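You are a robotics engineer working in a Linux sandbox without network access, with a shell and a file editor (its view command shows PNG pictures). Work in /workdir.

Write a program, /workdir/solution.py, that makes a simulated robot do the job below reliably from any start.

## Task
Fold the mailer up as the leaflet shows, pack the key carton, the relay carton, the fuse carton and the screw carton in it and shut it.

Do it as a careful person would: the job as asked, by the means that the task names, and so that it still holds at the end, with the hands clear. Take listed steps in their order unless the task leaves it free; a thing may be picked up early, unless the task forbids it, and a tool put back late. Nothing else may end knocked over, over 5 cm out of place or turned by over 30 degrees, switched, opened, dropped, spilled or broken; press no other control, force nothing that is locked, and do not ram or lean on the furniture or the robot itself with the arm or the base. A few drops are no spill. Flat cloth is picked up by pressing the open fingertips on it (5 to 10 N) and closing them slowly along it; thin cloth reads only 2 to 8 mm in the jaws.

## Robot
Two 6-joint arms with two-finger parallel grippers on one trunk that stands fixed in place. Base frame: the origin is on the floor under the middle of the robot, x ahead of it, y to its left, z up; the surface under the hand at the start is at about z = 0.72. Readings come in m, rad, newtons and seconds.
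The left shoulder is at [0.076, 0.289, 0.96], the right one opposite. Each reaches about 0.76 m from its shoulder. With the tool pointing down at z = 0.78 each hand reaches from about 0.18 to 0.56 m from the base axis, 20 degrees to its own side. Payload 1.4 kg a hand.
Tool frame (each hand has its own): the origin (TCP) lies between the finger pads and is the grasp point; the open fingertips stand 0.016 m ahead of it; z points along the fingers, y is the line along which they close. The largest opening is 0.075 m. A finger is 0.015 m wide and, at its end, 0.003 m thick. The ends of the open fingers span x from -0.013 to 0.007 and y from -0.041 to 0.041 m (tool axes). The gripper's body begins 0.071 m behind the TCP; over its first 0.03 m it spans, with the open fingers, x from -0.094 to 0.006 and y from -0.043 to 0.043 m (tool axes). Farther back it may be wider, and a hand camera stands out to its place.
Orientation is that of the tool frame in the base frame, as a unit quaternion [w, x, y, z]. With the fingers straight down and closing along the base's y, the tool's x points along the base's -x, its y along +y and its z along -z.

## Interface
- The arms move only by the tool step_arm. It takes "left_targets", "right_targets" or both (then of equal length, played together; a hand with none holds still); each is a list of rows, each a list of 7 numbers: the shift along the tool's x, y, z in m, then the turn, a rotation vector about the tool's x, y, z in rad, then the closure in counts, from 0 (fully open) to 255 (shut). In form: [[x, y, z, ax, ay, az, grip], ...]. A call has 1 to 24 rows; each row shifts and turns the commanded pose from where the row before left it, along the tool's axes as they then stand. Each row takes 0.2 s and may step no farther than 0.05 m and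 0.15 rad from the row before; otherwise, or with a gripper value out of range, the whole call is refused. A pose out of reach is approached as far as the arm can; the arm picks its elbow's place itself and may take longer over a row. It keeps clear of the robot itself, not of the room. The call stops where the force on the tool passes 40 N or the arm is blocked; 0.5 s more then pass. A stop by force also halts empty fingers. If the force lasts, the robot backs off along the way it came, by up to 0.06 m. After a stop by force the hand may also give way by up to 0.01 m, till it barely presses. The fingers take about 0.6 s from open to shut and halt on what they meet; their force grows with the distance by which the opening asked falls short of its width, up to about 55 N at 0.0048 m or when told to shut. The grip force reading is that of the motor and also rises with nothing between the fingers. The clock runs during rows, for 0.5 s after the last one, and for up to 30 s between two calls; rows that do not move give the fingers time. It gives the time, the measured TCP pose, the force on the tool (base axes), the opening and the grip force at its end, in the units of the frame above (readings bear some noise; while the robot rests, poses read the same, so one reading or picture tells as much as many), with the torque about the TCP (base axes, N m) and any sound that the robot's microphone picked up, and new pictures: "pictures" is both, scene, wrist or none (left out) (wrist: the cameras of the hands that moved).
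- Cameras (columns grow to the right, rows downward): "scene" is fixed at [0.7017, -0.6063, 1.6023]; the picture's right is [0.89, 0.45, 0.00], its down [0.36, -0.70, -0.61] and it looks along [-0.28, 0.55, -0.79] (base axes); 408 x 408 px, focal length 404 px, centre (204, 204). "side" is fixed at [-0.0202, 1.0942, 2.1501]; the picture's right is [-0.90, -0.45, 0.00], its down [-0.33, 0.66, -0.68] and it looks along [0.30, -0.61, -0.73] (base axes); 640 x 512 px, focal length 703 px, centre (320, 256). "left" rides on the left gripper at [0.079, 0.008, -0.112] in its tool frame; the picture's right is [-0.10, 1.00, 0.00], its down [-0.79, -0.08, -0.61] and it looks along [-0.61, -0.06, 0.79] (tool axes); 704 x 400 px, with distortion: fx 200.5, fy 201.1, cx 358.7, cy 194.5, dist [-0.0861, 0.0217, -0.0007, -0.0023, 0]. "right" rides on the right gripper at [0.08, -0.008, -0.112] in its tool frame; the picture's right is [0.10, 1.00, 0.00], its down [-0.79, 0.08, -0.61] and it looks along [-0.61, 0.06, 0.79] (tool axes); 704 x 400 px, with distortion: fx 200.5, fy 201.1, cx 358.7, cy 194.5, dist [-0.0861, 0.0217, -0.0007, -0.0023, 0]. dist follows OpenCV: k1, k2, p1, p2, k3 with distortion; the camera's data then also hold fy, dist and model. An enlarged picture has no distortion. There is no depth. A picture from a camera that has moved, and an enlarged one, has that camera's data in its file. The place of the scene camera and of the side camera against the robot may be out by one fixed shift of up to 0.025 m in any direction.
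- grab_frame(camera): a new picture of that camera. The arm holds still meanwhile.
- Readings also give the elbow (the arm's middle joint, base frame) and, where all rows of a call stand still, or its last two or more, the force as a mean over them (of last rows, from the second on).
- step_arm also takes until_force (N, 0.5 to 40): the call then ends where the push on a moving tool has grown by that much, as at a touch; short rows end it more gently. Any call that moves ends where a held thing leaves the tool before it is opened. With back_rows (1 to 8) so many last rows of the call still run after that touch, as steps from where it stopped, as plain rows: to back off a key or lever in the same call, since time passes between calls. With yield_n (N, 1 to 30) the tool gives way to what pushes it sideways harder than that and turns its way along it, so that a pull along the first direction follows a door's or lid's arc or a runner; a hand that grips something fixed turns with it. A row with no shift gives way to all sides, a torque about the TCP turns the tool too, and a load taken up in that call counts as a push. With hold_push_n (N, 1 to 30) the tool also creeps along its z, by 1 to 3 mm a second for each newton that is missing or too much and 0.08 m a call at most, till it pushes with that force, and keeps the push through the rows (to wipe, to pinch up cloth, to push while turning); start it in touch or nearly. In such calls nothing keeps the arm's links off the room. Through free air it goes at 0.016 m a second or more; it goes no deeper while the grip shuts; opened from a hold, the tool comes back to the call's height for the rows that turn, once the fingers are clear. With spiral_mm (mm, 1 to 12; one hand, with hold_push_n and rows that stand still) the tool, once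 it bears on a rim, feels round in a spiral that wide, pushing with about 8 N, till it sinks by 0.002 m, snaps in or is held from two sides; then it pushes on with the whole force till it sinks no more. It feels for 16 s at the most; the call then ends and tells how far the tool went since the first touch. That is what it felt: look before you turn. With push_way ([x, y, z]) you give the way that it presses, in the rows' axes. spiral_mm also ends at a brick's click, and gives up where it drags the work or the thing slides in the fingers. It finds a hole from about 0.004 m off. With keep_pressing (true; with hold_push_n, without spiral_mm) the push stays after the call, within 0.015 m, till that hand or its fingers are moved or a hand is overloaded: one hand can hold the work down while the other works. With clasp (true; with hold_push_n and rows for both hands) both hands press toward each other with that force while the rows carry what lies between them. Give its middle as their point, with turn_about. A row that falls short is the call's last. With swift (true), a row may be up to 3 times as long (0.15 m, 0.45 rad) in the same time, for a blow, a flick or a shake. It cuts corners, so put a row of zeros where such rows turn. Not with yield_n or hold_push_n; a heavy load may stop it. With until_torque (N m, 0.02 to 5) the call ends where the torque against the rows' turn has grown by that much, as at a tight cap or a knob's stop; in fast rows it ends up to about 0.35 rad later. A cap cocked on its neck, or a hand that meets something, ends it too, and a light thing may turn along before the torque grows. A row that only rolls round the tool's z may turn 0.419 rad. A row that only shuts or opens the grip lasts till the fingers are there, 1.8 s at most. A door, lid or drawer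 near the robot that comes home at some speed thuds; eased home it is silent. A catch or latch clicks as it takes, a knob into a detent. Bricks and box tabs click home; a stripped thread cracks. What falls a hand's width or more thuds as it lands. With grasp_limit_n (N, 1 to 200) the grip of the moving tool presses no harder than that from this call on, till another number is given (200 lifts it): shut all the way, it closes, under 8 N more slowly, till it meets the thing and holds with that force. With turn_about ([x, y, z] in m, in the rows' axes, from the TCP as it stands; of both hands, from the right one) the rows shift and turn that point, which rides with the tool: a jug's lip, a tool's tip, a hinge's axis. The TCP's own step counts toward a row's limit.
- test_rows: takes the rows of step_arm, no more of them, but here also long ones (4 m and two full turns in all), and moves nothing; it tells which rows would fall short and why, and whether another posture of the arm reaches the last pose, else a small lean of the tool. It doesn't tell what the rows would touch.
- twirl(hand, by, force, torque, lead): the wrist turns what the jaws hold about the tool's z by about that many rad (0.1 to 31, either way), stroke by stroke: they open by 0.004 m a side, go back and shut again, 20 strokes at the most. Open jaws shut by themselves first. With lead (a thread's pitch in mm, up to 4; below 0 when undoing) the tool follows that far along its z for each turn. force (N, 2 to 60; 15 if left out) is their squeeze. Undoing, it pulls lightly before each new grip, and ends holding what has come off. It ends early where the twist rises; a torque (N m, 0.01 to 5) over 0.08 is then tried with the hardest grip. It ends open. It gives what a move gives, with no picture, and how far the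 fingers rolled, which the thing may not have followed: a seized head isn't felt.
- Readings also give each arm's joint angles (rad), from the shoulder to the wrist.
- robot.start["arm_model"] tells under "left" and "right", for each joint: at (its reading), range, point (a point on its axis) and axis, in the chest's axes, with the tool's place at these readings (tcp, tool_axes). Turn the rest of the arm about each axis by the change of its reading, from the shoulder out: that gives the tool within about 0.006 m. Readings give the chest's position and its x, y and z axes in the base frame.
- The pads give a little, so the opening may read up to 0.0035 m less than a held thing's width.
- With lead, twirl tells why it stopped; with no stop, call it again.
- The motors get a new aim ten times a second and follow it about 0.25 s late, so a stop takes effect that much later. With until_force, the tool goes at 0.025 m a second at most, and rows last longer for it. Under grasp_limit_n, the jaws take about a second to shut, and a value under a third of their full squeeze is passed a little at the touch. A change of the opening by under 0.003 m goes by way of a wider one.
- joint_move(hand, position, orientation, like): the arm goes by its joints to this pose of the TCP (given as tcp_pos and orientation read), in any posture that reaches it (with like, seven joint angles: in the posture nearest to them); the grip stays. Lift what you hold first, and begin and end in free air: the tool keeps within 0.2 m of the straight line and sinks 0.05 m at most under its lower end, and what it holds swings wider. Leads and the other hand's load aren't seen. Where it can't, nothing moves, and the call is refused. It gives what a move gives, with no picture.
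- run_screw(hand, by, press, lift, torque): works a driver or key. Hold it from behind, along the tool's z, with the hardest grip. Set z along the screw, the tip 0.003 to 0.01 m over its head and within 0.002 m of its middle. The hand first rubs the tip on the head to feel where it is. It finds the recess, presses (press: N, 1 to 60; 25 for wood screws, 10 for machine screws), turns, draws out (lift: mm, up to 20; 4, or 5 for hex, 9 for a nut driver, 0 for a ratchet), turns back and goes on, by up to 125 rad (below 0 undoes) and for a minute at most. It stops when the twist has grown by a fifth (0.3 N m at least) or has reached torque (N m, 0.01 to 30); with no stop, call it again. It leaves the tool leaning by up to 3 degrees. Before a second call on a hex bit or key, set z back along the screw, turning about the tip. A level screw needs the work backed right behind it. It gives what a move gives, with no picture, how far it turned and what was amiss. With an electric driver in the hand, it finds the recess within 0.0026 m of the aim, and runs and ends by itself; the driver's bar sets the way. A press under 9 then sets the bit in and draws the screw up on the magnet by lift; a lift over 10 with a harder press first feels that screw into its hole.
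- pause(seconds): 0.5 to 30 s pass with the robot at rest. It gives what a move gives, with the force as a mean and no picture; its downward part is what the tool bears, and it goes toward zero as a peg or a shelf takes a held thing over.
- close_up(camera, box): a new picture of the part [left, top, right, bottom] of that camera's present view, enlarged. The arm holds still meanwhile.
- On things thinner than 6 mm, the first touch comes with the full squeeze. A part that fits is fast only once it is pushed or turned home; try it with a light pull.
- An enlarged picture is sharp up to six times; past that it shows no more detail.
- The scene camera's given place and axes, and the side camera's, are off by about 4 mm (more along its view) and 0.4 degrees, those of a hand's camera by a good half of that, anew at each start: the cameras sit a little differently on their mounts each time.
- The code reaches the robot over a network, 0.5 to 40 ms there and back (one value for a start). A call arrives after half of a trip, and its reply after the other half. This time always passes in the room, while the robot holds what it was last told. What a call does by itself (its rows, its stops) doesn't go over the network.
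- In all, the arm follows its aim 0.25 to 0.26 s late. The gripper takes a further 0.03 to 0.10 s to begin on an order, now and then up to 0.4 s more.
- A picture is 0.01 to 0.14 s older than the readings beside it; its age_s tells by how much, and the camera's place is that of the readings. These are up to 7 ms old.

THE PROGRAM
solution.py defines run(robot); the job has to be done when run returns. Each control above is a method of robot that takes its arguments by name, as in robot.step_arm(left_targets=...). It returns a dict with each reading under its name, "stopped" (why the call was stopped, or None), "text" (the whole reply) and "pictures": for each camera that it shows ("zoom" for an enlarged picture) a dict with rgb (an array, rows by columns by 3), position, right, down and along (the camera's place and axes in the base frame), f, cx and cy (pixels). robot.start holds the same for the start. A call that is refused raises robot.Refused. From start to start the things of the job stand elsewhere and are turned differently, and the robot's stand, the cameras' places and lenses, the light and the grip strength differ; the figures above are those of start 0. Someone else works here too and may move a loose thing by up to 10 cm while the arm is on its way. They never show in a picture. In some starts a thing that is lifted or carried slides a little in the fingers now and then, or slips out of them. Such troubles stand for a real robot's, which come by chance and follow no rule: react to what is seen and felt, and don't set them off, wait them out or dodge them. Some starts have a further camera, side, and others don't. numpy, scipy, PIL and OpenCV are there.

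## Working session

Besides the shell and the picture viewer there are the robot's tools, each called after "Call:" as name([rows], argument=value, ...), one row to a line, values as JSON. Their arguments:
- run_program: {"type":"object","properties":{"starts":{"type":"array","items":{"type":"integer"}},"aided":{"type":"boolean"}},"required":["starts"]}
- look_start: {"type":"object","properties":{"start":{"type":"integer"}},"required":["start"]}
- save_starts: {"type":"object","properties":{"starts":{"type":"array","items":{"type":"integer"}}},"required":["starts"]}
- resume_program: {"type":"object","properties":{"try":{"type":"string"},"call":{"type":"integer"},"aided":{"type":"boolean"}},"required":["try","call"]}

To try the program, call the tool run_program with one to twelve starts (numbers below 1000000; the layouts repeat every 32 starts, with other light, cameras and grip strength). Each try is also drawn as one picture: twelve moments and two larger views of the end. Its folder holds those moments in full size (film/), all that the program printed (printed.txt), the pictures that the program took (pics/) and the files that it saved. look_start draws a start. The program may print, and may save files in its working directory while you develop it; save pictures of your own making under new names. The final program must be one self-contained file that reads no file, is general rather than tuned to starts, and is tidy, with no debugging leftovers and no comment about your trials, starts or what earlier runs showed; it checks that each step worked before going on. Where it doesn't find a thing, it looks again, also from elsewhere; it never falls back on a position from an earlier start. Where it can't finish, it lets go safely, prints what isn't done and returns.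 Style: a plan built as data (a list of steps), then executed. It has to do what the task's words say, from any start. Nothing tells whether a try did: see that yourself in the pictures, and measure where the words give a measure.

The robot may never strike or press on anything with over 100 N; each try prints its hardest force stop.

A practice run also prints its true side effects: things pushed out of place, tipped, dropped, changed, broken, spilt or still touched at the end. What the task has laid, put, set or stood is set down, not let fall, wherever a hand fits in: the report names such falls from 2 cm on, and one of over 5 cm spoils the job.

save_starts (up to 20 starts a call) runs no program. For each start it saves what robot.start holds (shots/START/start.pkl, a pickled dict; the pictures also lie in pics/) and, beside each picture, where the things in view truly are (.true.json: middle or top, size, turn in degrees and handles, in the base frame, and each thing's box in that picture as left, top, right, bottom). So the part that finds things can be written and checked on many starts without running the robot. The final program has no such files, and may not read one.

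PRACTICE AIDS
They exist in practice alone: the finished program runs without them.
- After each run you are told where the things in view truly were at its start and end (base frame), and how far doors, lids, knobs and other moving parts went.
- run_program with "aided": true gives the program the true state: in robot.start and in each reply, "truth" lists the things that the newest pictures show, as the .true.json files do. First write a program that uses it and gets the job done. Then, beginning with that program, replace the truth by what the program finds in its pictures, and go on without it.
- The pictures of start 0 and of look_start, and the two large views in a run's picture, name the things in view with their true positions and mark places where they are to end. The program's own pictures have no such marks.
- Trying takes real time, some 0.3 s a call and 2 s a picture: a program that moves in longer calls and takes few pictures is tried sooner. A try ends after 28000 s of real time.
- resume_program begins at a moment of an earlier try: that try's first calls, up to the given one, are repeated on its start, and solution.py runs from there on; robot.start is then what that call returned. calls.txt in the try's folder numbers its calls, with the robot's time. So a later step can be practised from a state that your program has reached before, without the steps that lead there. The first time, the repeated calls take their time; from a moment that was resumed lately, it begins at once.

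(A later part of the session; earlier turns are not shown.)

View /workdir/v/a.png

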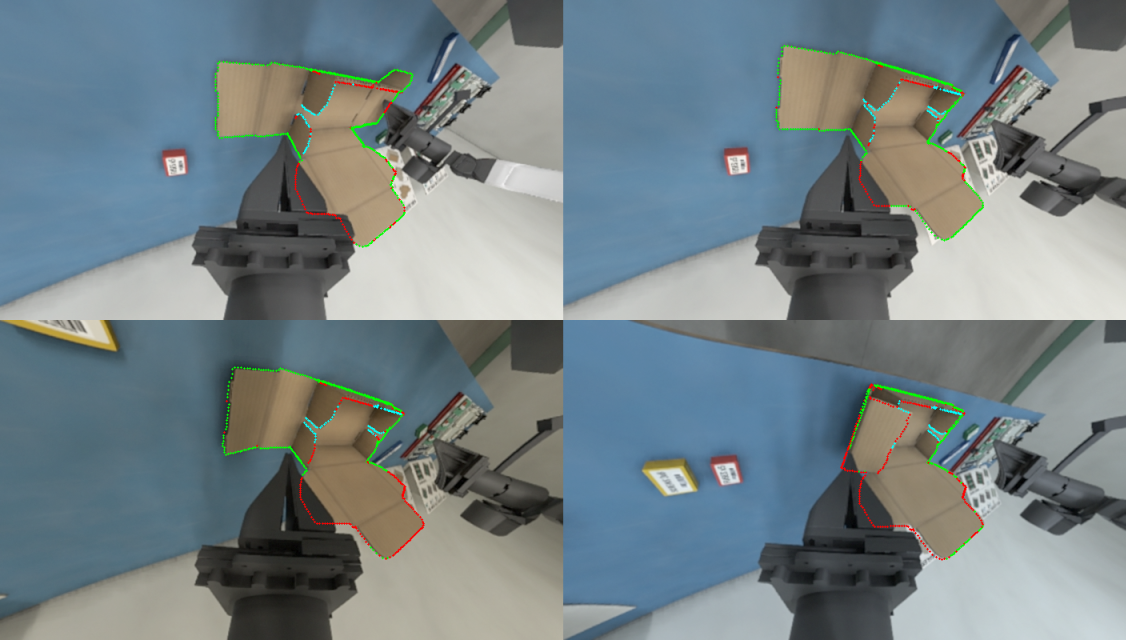

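```bash
cd /workdir; sed -n '/^#197 /,/^#219 /p' runs/076_start38/trace.txt | cut -c1-110; echo; sed -n '/^#234 /,/^#256 /p' runs/076_start60/trace.txt | cut -c1-110
```

```text
#197 446s roll_side:215 R[76,-15,88] e[-7,-3,2] F[0,-1,4] 
#198 448s roll_side:215 R[72,-14,82] e[-6,-2,1] F[-1,0,3] 
#199 448s roll_side:215 R[80,-14,69] e[4,-2,-5] F[1,-1,3] 
#200 449s roll_side:215 R[82,-14,62] e[8,-2,-5] F[1,-2,6] 
#201 450s roll_side:215 R[78,-14,59] e[5,-2,-2] F[1,-2,4] 
#202 452s roll_side:217 R[68,-11,55] e[3,1,-3] F[1,-1,2] 
#203 453s roll_side:217 R[59,-12,52] e[2,0,-1] F[1,-2,3] 
#204 454s roll_side:217 R[49,-11,45] e[-1,1,0] F[1,0,1] 
#205 455s roll_side:218 R[58,-11,36] e[1,1,1] F[1,-2,1] 
#206 456s roll_side:218 R[63,-10,29] e[0,2,2] F[-2,0,2] 
#207 457s roll_side:220 R[80,-10,21] e[-1,2,4] F[-1,0,4] 
#208 459s seat_side:228 R[91,-10,19] e[-2,2,5] F[1,0,4] 
#209 460s seat_side:229 R[98,-10,17] e[5,2,3] F[1,0,3] gap8.3 
#210 462s seat_side:231 R[99,-9,18] e[0,3,3] F[-1,1,0] gap8.2 
#211 462s seat_side:236 R[99,-9,18] e[0,3,3] F[-2,2,0] gap8.7 
#212 464s seat_side:241 R[99,-8,17] e[0,4,2] F[-2,1,9] gap8.7 
#213 465s seat_side:241 R[99,-9,17] e[0,3,1] F[-1,0,13] gap8.8 
#214 466s seat_side:241 R[98,-13,6] e[-1,-1,-9] F[-2,3,8] gap9.3 
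#215 468s seat_side:242 R[100,-12,5] e[1,0,-1] F[1,-1,3] gap9.2 
#216 469s seat_side:243 R[109,-13,6] e[10,-1,0] F[1,-1,4] 
#217 472s seat_side:244 R[130,-23,119] e[0,-3,-1] F[0,0,0] 
#218 475s seat_side:245 L[-201,-30,118] e[-1,0,-2] F[0,0,1] 
#219 480s seat_side:246 R[95,-1,68] e[-2,1,2] F[0,1,16] 

#234 503s roll_side:215 R[77,-15,88] e[-6,-3,1] F[1,-1,4] 
#235 504s roll_side:215 R[75,-14,82] e[-4,-2,1] F[0,0,4] 
#236 505s roll_side:215 R[81,-15,69] e[5,-3,-6] F[0,0,3] 
#237 506s roll_side:215 R[80,-14,66] e[7,-2,-1] F[2,-4,9] 
#238 507s roll_side:215 R[71,-15,62] e[-2,-3,2] F[-1,-4,9] 
#239 508s roll_side:217 R[68,-13,61] e[3,-1,3] F[4,-5,12] 
#240 509s roll_side:217 R[55,-7,55] e[-1,5,2] F[2,-2,7] 
#241 510s roll_side:217 R[47,-4,48] e[-4,8,3] F[2,-2,7] 
#242 511s roll_side:218 R[59,-12,29] e[3,0,-6] F[0,0,1] 
#243 512s roll_side:218 R[66,-12,26] e[3,0,-2] F[-1,-1,2] 
#244 513s roll_side:220 R[77,-10,22] e[-4,2,5] F[-2,-2,6] 
#245 514s seat_side:228 R[88,-10,21] e[-5,2,7] F[1,-2,9] 
#246 516s seat_side:229 R[95,-10,21] e[2,2,7] F[1,-2,12] gap8.7 
#247 517s seat_side:231 R[98,-9,21] e[-1,3,6] F[-1,0,3] gap8.4 
#248 518s seat_side:236 R[97,-9,21] e[-2,3,6] F[-1,-1,4] gap8.9 
#249 519s seat_side:241 R[96,-9,21] e[-3,3,2] F[-2,2,6] gap9.0 
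#250 520s seat_side:241 R[96,-11,19] e[-3,1,1] F[-2,1,9] gap9.0 
#251 522s seat_side:241 R[96,-15,7] e[-3,-3,-10] F[-3,4,6] gap9.4  | heard: click, click
#252 523s seat_side:242 R[98,-15,7] e[-1,-3,-2] F[0,-1,3] gap9.3 
#253 525s seat_side:243 R[98,-14,7] e[-1,-2,-2] F[0,-1,1] 
#254 527s seat_side:244 R[130,-20,118] e[0,0,-2] F[1,0,-1] 
#255 531s seat_side:245 L[-199,-31,118] e[1,-1,-2] F[1,1,0] 
#256 535s seat_side:246 R[96,-3,66] e[-1,-1,0] F[0,-1,16] 
```

```bash
cd /workdir; ls; wc -l src/*.py dev/*.py; cat src/p1_geom.py src/p2_arm.py src/p3_mailer.py
```

```text
dev
pics
runs
shots
solution.py
src
start0
v
    89 src/p1_geom.py
   119 src/p2_arm.py
    76 src/p3_mailer.py
   173 src/p4_see.py
   136 src/p5a_track.py
    83 src/p5b_bench.py
    91 src/p6_rig.py
   124 src/p7_job.py
   173 src/p8a_prepare.py
   142 src/p8b_cartons.py
   282 src/p8c_fold.py
   107 src/p8d_shut.py
    54 src/p9_plan.py
    36 dev/arm.py
    56 dev/base.py
    10 dev/c1.py
    27 dev/calfit.py
    68 dev/chk.py
    72 dev/dry.py
    53 dev/dry2.py
    37 dev/e1.py
    79 dev/exp.py
    75 dev/exp2.py
    13 dev/fitkp.py
    17 dev/fric.py
    27 dev/geo.py
    26 dev/layouts.py
    79 dev/lib.py
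    16 dev/mkcal.py
    70 dev/model.py
    14 dev/mont.py
   264 dev/ops.py
   264 dev/ops_073.py
   193 dev/ops_old.py
    67 dev/opt.py
    18 dev/ortho.py
   117 dev/over.py
    34 dev/pnp0.py
    18 dev/pre.py
    25 dev/replay.py
     7 dev/sub.py
    13 dev/summ.py
    15 dev/t1.py
     6 dev/t10.py
    12 dev/t11.py
     5 dev/t12.py
    15 dev/t13.py
    12 dev/t14.py
    13 dev/t15.py
    14 dev/t16.py
    12 dev/t17.py
    13 dev/t18.py
     9 dev/t19.py
    53 dev/t2.py
    11 dev/t20.py
    26 dev/t21.py
    16 dev/t22.py
     5 dev/t23.py
    17 dev/t24.py
    10 dev/t25.py
    12 dev/t3.py
     5 dev/t4.py
    18 dev/t5.py
    13 dev/t6.py
    13 dev/t7.py
    19 dev/t8.py
    18 dev/t9.py
  3806 total
import itertools
from collections import Counter, namedtuple

import cv2
import numpy as np
from scipy.optimize import least_squares
from scipy.spatial.transform import Rotation

# ---------------------------------------------------------------- geometry

HANDS = ('left', 'right')
BENCH = 720.0


def sin(a):
    return np.sin(np.radians(a))


def cos(a):
    return np.cos(np.radians(a))


def unit(v):
    v = np.asarray(v, float)
    return v / (np.linalg.norm(v, axis=-1, keepdims=True) + 1e-12)


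def turn(axis, degrees):
    return Rotation.from_rotvec(unit(axis) * np.radians(degrees)).as_matrix()


def frame(p=(0, 0, 0), R=np.eye(3)):
    T = np.eye(4)
    T[:3, :3], T[:3, 3] = R, p
    return T


def flat_frame(x, y, yaw, z=BENCH):
    return frame((x, y, z), turn((0, 0, 1), yaw))


def yaw_of(T):
    return np.degrees(np.arctan2(T[1, 0], T[0, 0]))


def wrap(a, period=360):
    return (a + period / 2) % period - period / 2


def inv(T):
    return frame(-T[:3, :3].T @ T[:3, 3], T[:3, :3].T)


def apply(T, P):
    return np.asarray(P, float) @ T[:3, :3].T + T[:3, 3]


def twist(v):
    return frame(v[:3], Rotation.from_rotvec(v[3:6]).as_matrix())


def untwist(T):
    return np.r_[T[:3, 3], Rotation.from_matrix(T[:3, :3]).as_rotvec()]


def blend(A, B, t):
    return A @ twist(untwist(inv(A) @ B) * t)


def tool(z, fin):
    """Orientation with the fingers along z and their fins (the tool's -x) toward `fin`."""
    z = unit(z)
    x = unit(z * (z @ fin) - np.asarray(fin, float))
    return np.column_stack([x, np.cross(z, x), z])


def leaning(tilt, toward, fin):
    """Fingers `tilt` degrees off straight down, tips toward heading `toward`, fins toward heading `fin`."""
    return turn((sin(toward), -cos(toward), 0), tilt) @ tool((0, 0, -1), (cos(fin), sin(fin), 0))


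def stance(outward, forward=0, fin=90):
    """In the mailer's frame: the hand leans so far toward +x and toward -y, its fins toward heading `fin`."""
    return turn((0, 1, 0), outward) @ turn((1, 0, 0), forward) @ leaning(0, 0, fin)


def lookup(table, key):
    table = np.array(table, float)
    return [np.interp(key, table[:, 0], column) for column in table.T[1:]]
# ---------------------------------------------------------------- arms

JOINTS = [0, 1, 3, 4, 5, 6]
STIFFNESS = np.array([80, 80, 80, 10, 10, 10]) * 1e3      # N mm / rad
FLEX = np.array([.5, .5, 4, 4, 4, 4]) * 1e-6              # rad / N mm, beyond the encoders
DRAG = np.array([4, 13, 8, 6, 8, 6]) * 1e-3               # rad by which friction holds a joint back
SHOULDER_TORQUE = 9600                                    # N mm; with more, the arm counts as blocked
MOST_BIAS = np.array([.03, .03, .03, .12, .1, .05])
LINK_MASS = np.array([1.3, 1, .45, .4, .65])
SHOULDER = np.array([60, 300])                            # the left arm's upright axis
OPEN = 75.0
TIP = np.array([1., 0, 16])


def read_pose(reply, hand):
    w, x, y, z = reply[hand + '_orientation']
    return frame(np.array(reply[hand + '_tcp_pos']) * 1e3, Rotation.from_quat([x, y, z, w]).as_matrix())


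class Arm:
    """One arm: its kinematics, what calibration adds to them, and the command that it holds."""

    def __init__(self, start, hand):
        model, chest = start['arm_model'][hand], np.array(start['chest position'])
        self.hand, self.side = hand, 1 if hand == 'right' else -1
        self.at, self.range = np.array(model['at'])[JOINTS], np.array(model['range'])[JOINTS]
        self.points, self.axes = (np.array(model['point'])[JOINTS] + chest) * 1e3, unit(np.array(model['axis'])[JOINTS])
        self.home = frame((np.array(model['tcp']) + chest) * 1e3, Rotation.from_matrix(np.array(model['tool_axes']).T).as_matrix())
        self.skew = [np.cross(np.eye(3), a) for a in self.axes]
        self.nominal_mount = frame((79.5, -7.75 * self.side, -111.3),
                                   Rotation.from_euler('xyz', (-37.74, 0, 90 - 5.585 * self.side), degrees=True).as_matrix())
        self.mount, self.offset, self.gain = self.nominal_mount, np.zeros(6), np.zeros(6)
        self.drag, self.bias, self.way = DRAG, np.zeros(6), np.zeros(6)
        self.opening, self.tip = OPEN, TIP
        self.read(start)
        self.restart(start)

    def read(self, reply):
        self.q = np.array(reply[self.hand + '_joint angles'])[JOINTS]
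        self.gap = reply[self.hand + '_finger_gap'] * 1e3
        self.force, self.torque = np.array(reply[self.hand + '_force']), np.array(reply[self.hand + '_torque']) * 1e3

    def restart(self, reply):
        """Take up the command from where the arm stands."""
        self.sent, self.aim, self.goal = read_pose(reply, self.hand), self.pose(), self.q.copy()
        self.push, self.bias = np.zeros(3), np.zeros(6)

    def chain(self, q):
        R, p, axes, points = np.eye(3), np.zeros(3), [], []
        for d, axis, point, K in zip(q - self.at, self.axes, self.points, self.skew):
            axes.append(R @ axis)
            points.append(R @ point + p)
            R = R @ (np.eye(3) + np.sin(d) * K + (1 - np.cos(d)) * K @ K)
            p = points[-1] - R @ point
        return frame(p, R) @ self.home, np.array(axes), np.array(points)

    def jacobian(self, q):
        T, axes, points = self.chain(q)
        return T, np.vstack([np.cross(axes, T[:3, 3] - points).T, axes.T])

    def gravity(self, q):
        T, A, P = self.chain(q)
        centres = np.array([(P[1] + P[2]) / 2, (P[2] + P[3]) / 2, P[4], P[5], apply(T, (-40, 0, -80))])
        levers = np.array([np.zeros(3)] + [LINK_MASS[j - 1:] @ (centres[j - 1:] - P[j]) for j in range(1, 6)])
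        return 9.81 * (A[:, 1] * levers[:, 0] - A[:, 0] * levers[:, 1])

    def error(self, q):
        """By how much the joints truly stand beyond the readings q."""
        return self.offset + self.gain * (q - self.at) + FLEX * self.gravity(q)

    def pose(self):
        """Where the tool truly is."""
        load = self.jacobian(self.q)[1].T @ np.r_[self.force, self.torque] * (np.linalg.norm(self.force) > 6)
        return self.chain(self.q + self.error(self.q) + FLEX * load / 2)[0]

    def solve(self, T, q):
        """Readings at which the tool is truly at T, and the miss in mm."""
        q = q + self.error(q)
        for _ in range(40):
            A, J = self.jacobian(q)
            e = np.r_[T[:3, 3] - A[:3, 3], Rotation.from_matrix(T[:3, :3] @ A[:3, :3].T).as_rotvec() * 200]
            if np.abs(e).max() < .05:
                break
            J[3:] *= 200
            d = J.T @ np.linalg.solve(J @ J.T + 100 * np.eye(6), e)
            q = q + d * min(1, .5 / np.abs(d).max())
            q[2] = max(q[2], .3)
        return q - self.error(q - self.error(q)), np.abs(e).max()

    def room(self, q):
        """How far, in rad, the joints are from their stops and the elbow from straight."""
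        return min((q - self.range[:, 0]).min(), (self.range[:, 1] - q).min(), q[2] - .4)

    def reach(self, T):
        q, miss = self.solve(T, self.at)
        return self.room(q) if miss < 1 else -1 - miss / 100

    def legs(self, A, B):
        """The way between two poses of the tip, split in two where the wrist has far to roll."""
        if np.trace(A[:3, :3].T @ B[:3, :3]) > 0:
            return [(A, B)]
        q = self.solve(B @ frame(-self.tip), self.at)[0]
        middle = frame((A[:3, 3] + B[:3, 3]) / 2, self.chain((q + self.goal) / 2)[0][:3, :3])
        return [(A, middle), (middle, B)]

    def steer(self):
        """Lean the command against what keeps the tool off its aim."""
        lag = self.goal - self.solve(self.pose(), self.q)[0]
        self.bias = np.clip(self.bias + .7 * lag, -MOST_BIAS, MOST_BIAS)

    def command(self, T, push):
        """The pose to send so that the soft joints bring the tool to T with its tip pushing so."""
        q, _ = self.solve(T, self.goal)
        self.way, self.goal = np.clip(self.way + (q - self.goal) / .002, -1, 1), q
        A, J = self.jacobian(q)
        torque = J.T @ np.r_[push, np.cross(A[:3, :3] @ self.tip, push)]
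        torque *= min(1, SHOULDER_TORQUE / (abs(torque[1]) + 1))
        return self.chain(q + self.way * self.drag + self.bias + torque * (1 / STIFFNESS + FLEX / 2))[0]

# ---------------------------------------------------------------- the mailer
# Its frame: the origin under the middle of the floor, x to the right, y toward the lid.

CARD = 2.8


def mirrored(outline):
    return [(-x, y) for x, y in outline][::-1]


def make_panels():
    """name: (parent, a point of the crease, its direction, outline on the flat blank)."""
    def whole(half):
        return half + mirrored(half)
    ear = [(100, 64.3), (153, 64.3), (157, 68.3), (157, 106), (133, 119.3), (100, 121.7)]
    panels = {
        'floor': (None, None, None, whole([(103.2, -61.5), (103.2, 61.5)])),
        'front': ('floor', (0, -61.5), (-1, 0), whole([(0, -114), (7, -117), (10, -124), (100, -124), (100, -61.5)])[1:]),
        'back': ('floor', (0, 61.5), (1, 0), whole([(100, 61.5), (100, 124.4)])),
        'lid': ('back', (0, 124.4), (1, 0), whole([(92.4, 124.4), (92.4, 244.1)])),
        'tuck': ('lid', (0, 244.1), (1, 0), whole([(87.3, 244.1), (87.3, 278), (84.5, 288), (77, 296.5), (65, 300)]))}
    for name, parent, outline in (
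            ('front ear', 'front', [(x, -y) for x, y in ear][::-1]),
            ('back ear', 'back', ear),
            ('wing', 'lid', [(92.4, 126.7), (106, 130.4), (119, 138.8), (131, 154), (145.4, 176.5), (145.4, 218), (92.4, 236.6)]),
            ('outer', 'floor', [(103.2, -62.7), (166.4, -62.7), (166.4, 62.7), (103.2, 62.7)]),
            ('top', '{} outer', [(166.4, -58.7), (173.2, -58.4), (173.2, 58.4), (166.4, 58.7)]),
            ('inner', '{} top', [(173.2, -58.4), (233.4, -55.7), (233.4, 55.7), (173.2, 58.4)])):
        for side, hand in zip((-1, 1), HANDS):
            panels[f'{hand} {name}'] = (parent.format(hand), (side * outline[0][0], 0), (0, -side),
                                        outline if side > 0 else mirrored(outline))
    return panels


PANELS = make_panels()
NAMES = list(PANELS)
SLOTS = [[(x + dx, y + dy) for dx, dy in ((-2.1, -12.7), (-2.1, 12.7), (2.1, 12.7), (2.1, -12.7))]
         for x in (-96.5, 96.5) for y in (-31.8, 31.8)]


def panel_frames(angles):
    """For each panel, the motion from the flat blank to its place with the creases at these angles."""
    frames = {'floor': np.eye(4)}
    for name, (parent, point, way, _) in list(PANELS.items())[1:]:
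        a, K, c = angles.get(name, 0), np.array([[0, 0, way[1]], [0, 0, -way[0]], [-way[1], way[0], 0]]), np.array([*point, CARD / 2])
        R = np.eye(3) + sin(a) * K + (1 - cos(a)) * K @ K
        frames[name] = frames[parent] @ frame(c - R @ c, R)
    return frames


def on_crease(name, m):
    for child, (parent, point, way, outline) in list(PANELS.items())[1:]:
        k = 0 if way[1] else 1
        span = [v[1 - k] for v in outline if v[k] == point[k]]
        if name in (child, parent) and abs(m[k] - point[k]) < .01 and min(span) <= m[1 - k] <= max(span):
            return True
    return False


def make_edges(step=4):
    """Points along all outlines: panel, x, y, direction, whether on a crease."""
    rows = []
    for i, name in enumerate(NAMES):
        for loop in [PANELS[name][3]] + (SLOTS if name == 'floor' else []):
            for a, b in zip(np.array(loop, float), np.roll(loop, -1, 0)):
                n = int(np.linalg.norm(b - a) / step)
                for t in (np.arange(n) + .5) / max(n, 1):
                    m = a + (b - a) * t
                    if abs(m[0]) > 233 and 19 < abs(m[1]) < 44:
                        m[0] = np.copysign(236.3, m[0])
                    rows.append([i, *m, *unit(b - a), on_crease(name, m)])
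    return np.array(rows)


EDGES = make_edges()
```

```bash
cd /workdir; cat src/p6_rig.py src/p7_job.py
```

```text
# ---------------------------------------------------------------- moving


class Trouble(Exception):
    """A step cannot be done."""


def to(p=None, R=None, push=(0, 0, 0), opening=None, tip=None, speed=None):
    """A waypoint: where the tool's point `tip` goes, the tool's orientation, its push in N and the opening."""
    return dict(p=p, R=R, push=np.array(push, float), opening=opening, tip=tip, speed=speed)


def as_list(path):
    return path if isinstance(path, list) else [path]


def rows_between(A, B, opening):
    v = untwist(inv(A) @ B)
    n = int(max(np.linalg.norm(v[:3]) / 49, np.linalg.norm(v[3:]) / .148)) + 1
    grip = int(round(255 * (1 - opening / OPEN)))
    return [[*map(float, Rotation.from_rotvec(-v[3:] * i / n).apply(v[:3] / n / 1e3)), *map(float, v[3:] / n), grip] for i in range(n)]


class Rig:
    """The robot: both arms, moved along waypoints, and its cameras."""

    def __init__(self, robot):
        self.robot = robot
        self.arms = {h: Arm(robot.start, h) for h in HANDS}
        self.clicks, self.stopped = 0, False

    def call(self, control, **arguments):
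        reply = getattr(self.robot, control)(**arguments)
        if 'left_tcp_pos' in reply:
            for arm in self.arms.values():
                arm.read(reply)
            self.clicks += reply['text'].partition('heard:')[2].count('click')
        return reply

    def views(self, reply):
        return [View(picture, self.arms.get(name)) for name, picture in reply['pictures'].items()]

    def look(self, *cameras):
        return [self.views(self.call('grab_frame', camera=c))[0] for c in cameras]

    def rows(self, arm, path, place, speed, spin):
        rows = []
        for point in path:
            arm.tip = arm.tip if point['tip'] is None else np.array(point['tip'], float)
            arm.opening = arm.opening if point['opening'] is None else point['opening']
            A, push = arm.aim @ frame(arm.tip), place[:3, :3] @ point['push']
            B = frame(A[:3, 3] if point['p'] is None else apply(place, point['p']),
                      A[:3, :3] if point['R'] is None else place[:3, :3] @ point['R'])
            for A, B in arm.legs(A, B):
                v = untwist(inv(A) @ B)
                n = int(max(np.linalg.norm(v[:3]) / (point['speed'] or speed), np.linalg.norm(v[3:]) / spin,
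                            np.linalg.norm(push - arm.push) / 4) * .999) + 1
                for t in np.arange(1, n + 1) / n:
                    arm.aim = blend(A, B, t) @ frame(-arm.tip)
                    command = arm.command(arm.aim, arm.push + (push - arm.push) * t)
                    rows += rows_between(arm.sent, command, arm.opening)
                    arm.sent = command
                arm.push = push
        return rows

    def move(self, place, paths, speed=35, spin=.13, wait=1, **options):
        """Play waypoints, given per hand in the frame `place`; speed and spin are per row."""
        rows = {h: self.rows(self.arms[h], as_list(p), place, speed, spin) for h, p in paths.items()}
        n = max(map(len, rows.values())) + wait
        for r in rows.values():
            r += [[0] * 6 + r[-1][6:]] * (n - len(r))
        for i in range(0, n, 24):
            self.stopped = True
            reply = self.call('step_arm', **{h + '_targets': r[i:i + 24] for h, r in rows.items()}, **options)
            if reply['stopped'] or 'out of reach' in reply['text']:
                raise Trouble(reply['stopped'] or 'a pose was out of reach')
            self.stopped = False

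    def draw_back(self):
        """Let go and draw both hands back; after a stop, give the arms a known command again."""
        stopped, reply = self.stopped, self.call('pause', seconds=.5)
        for arm in self.arms.values():
            if stopped:
                arm.restart(reply)
            arm.bias = np.zeros(6)
        self.move(np.eye(4), {h: to(opening=min(a.gap + 20, OPEN) * (a.gap > 1)) for h, a in self.arms.items()}, wait=2, grasp_limit_n=200)
        self.move(np.eye(4), {h: to(apply(a.aim, a.tip - (0, 0, 30)) + (0, 0, 45)) for h, a in self.arms.items()}, speed=12)
        for hand, arm in self.arms.items() if stopped else ():
            arm.sent = arm.command(arm.aim, arm.push)
            x, y, z, w = Rotation.from_matrix(arm.sent[:3, :3]).as_quat()
            self.call('joint_move', hand=hand, position=list(map(float, arm.sent[:3, 3] / 1e3)), orientation=list(map(float, (w, x, y, z))))


# ---------------------------------------------------------------- the job
# Side 1 is the right, side -1 the left. Waypoints are written for the right hand and mirrored for the left.

RIGHT, LEFT = 1, -1
ROOM = flat_frame(0, 0, -90)
REST = to((200, -30, 120), stance(30, 5, 100), opening=0, tip=TIP)


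def hand_of(side):
    return HANDS[side > 0]


def mirror(point, side):
    across, fingers = np.diag([side, 1., 1]), np.diag([1., side, 1])
    return point | {key: change(point[key]) for key, change in (
        ('p', across.dot), ('push', across.dot), ('tip', fingers.dot), ('R', lambda R: across @ R @ fingers)) if point[key] is not None}


def on(panel, point, angles):
    """A point of the flat blank, and its panel's axes, with the creases at these angles."""
    T = panel_frames(angles)[panel]
    return apply(T, point), T[:3, :3]


class Job(Rig):
    """The robot with what it knows of the mailer, the cartons and the bench."""

    def __init__(self, robot):
        super().__init__(robot)
        self.place, self.angles = None, dict.fromkeys(NAMES[1:], 0.)
        self.cartons, self.bench, self.route, self.held = {}, None, None, None

    def arm(self, side):
        return self.arms[hand_of(side)]

    def near(self):
        """The place nearest to the mailer's round which both hands move freely."""
        return flat_frame(np.clip(self.place[0, 3], 360, 420), np.clip(self.place[1, 3], -120, 0), -90)

    def tip(self, side):
        """Where this hand's working point is."""
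        return apply(inv(self.place) @ self.arm(side).pose(), self.arm(side).tip) * (side, 1, 1)

    def aim(self, side):
        return apply(inv(self.place) @ self.arm(side).aim, self.arm(side).tip) * (side, 1, 1)

    def go(self, side, own=None, other=None, place=None, **options):
        paths = {hand_of(s): [mirror(point, s) for point in as_list(path)] for s, path in ((side, own), (-side, other)) if path}
        self.move(self.place if place is None else place, paths, **options)

    def steer(self, side, path, **options):
        """Go point by point, leaning against what holds the hand back."""
        for point in path:
            self.go(side, point, wait=0, **options)
            self.arm(side).steer()

    def relax(self, side):
        self.arm(side).bias = np.zeros(6)

    def grip(self, side, force):
        push = self.place[:3, :3].T @ self.arm(side).push * (side, 1, 1)
        self.go(side, to(opening=0, push=push), grasp_limit_n=force)
        return self.arm(side).gap

    def open(self, side, opening):
        self.go(side, to(opening=opening), wait=2, grasp_limit_n=200)

    def hold(self, side, ready, spot, R):
        """This hand goes along `ready` while the other one presses the mailer down at `spot`."""
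        if self.held == (side, spot):
            return self.go(side, ready, wait=2)
        self.release()
        self.go(side, ready, [to((*spot, 110), R, opening=0, tip=TIP), to((*spot, 15), speed=20), to((*spot, 2), push=(0, 0, -2), speed=4),
                              to(push=(0, 0, -2)), to(push=(0, 0, -20))], wait=2)
        self.held = side, spot

    def release(self):
        if self.held:
            side, self.held = self.held[0], None
            self.go(side, other=[to(), to((*self.aim(-side)[:2], 110), speed=25), REST])

    def rest(self):
        self.release()
        self.go(RIGHT, REST, REST, self.near(), wait=2)

    def recover(self, creases):
        """Get the hands clear, and see how things stand."""
        self.held = None
        self.draw_back()
        if self.place is not None:
            self.go(RIGHT, *(to((*self.aim(side)[:2], max(self.aim(side)[2], 130))) for side in (RIGHT, LEFT)), speed=20)
            self.rest()
        if creases is not None:
            self.see(creases)

    def see(self, loose=()):
        """Look with the free hands, and update the mailer's place and the angles of the loose creases."""
        loose, sides = dict(loose), [self.held[0]] if self.held else [LEFT, RIGHT]
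        for again in range(3):
            views = self.look(*map(hand_of, sides))
            track = Track(views, self.place, self.angles).fit(loose)
            if track.share < .6:
                track = max(track, Track(views, self.place, self.angles).search().fit(loose), key=lambda t: t.share)
            if track.share > .5 and track.found > 40:
                self.place = track.place
                return self.angles.update({name: track.angles[name] for name in loose})
            self.move(np.eye(4), {hand_of(s): to(apply(self.arm(s).aim, self.arm(s).tip) + (0, -25 * s, 25)) for s in sides}, wait=2)
        raise Trouble('the mailer is not seen')

    def see_closely(self, side):
        """The place of the flat panels as this hand sees them from where it hovers."""
        view = self.look(hand_of(side))[0]
        flat = [name for name in NAMES if all(abs(a) < 5 for crease, a in self.angles.items() if carried_by(name, crease))]
        T, _, found = fit_flat(view, self.place, flat)
        shift = untwist(inv(self.place) @ view.pose @ T)
        if found < 50 or np.abs(shift[:3]).max() > 15 or np.abs(shift[3:]).max() > .06:
            raise Trouble('the mailer is not where it was')
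        return view.pose @ T

    def expect(self, name, low, high):
        if not low <= self.angles[name] <= high:
            raise Trouble(f'the {name} panel stands at {self.angles[name]:.0f} degrees')
```

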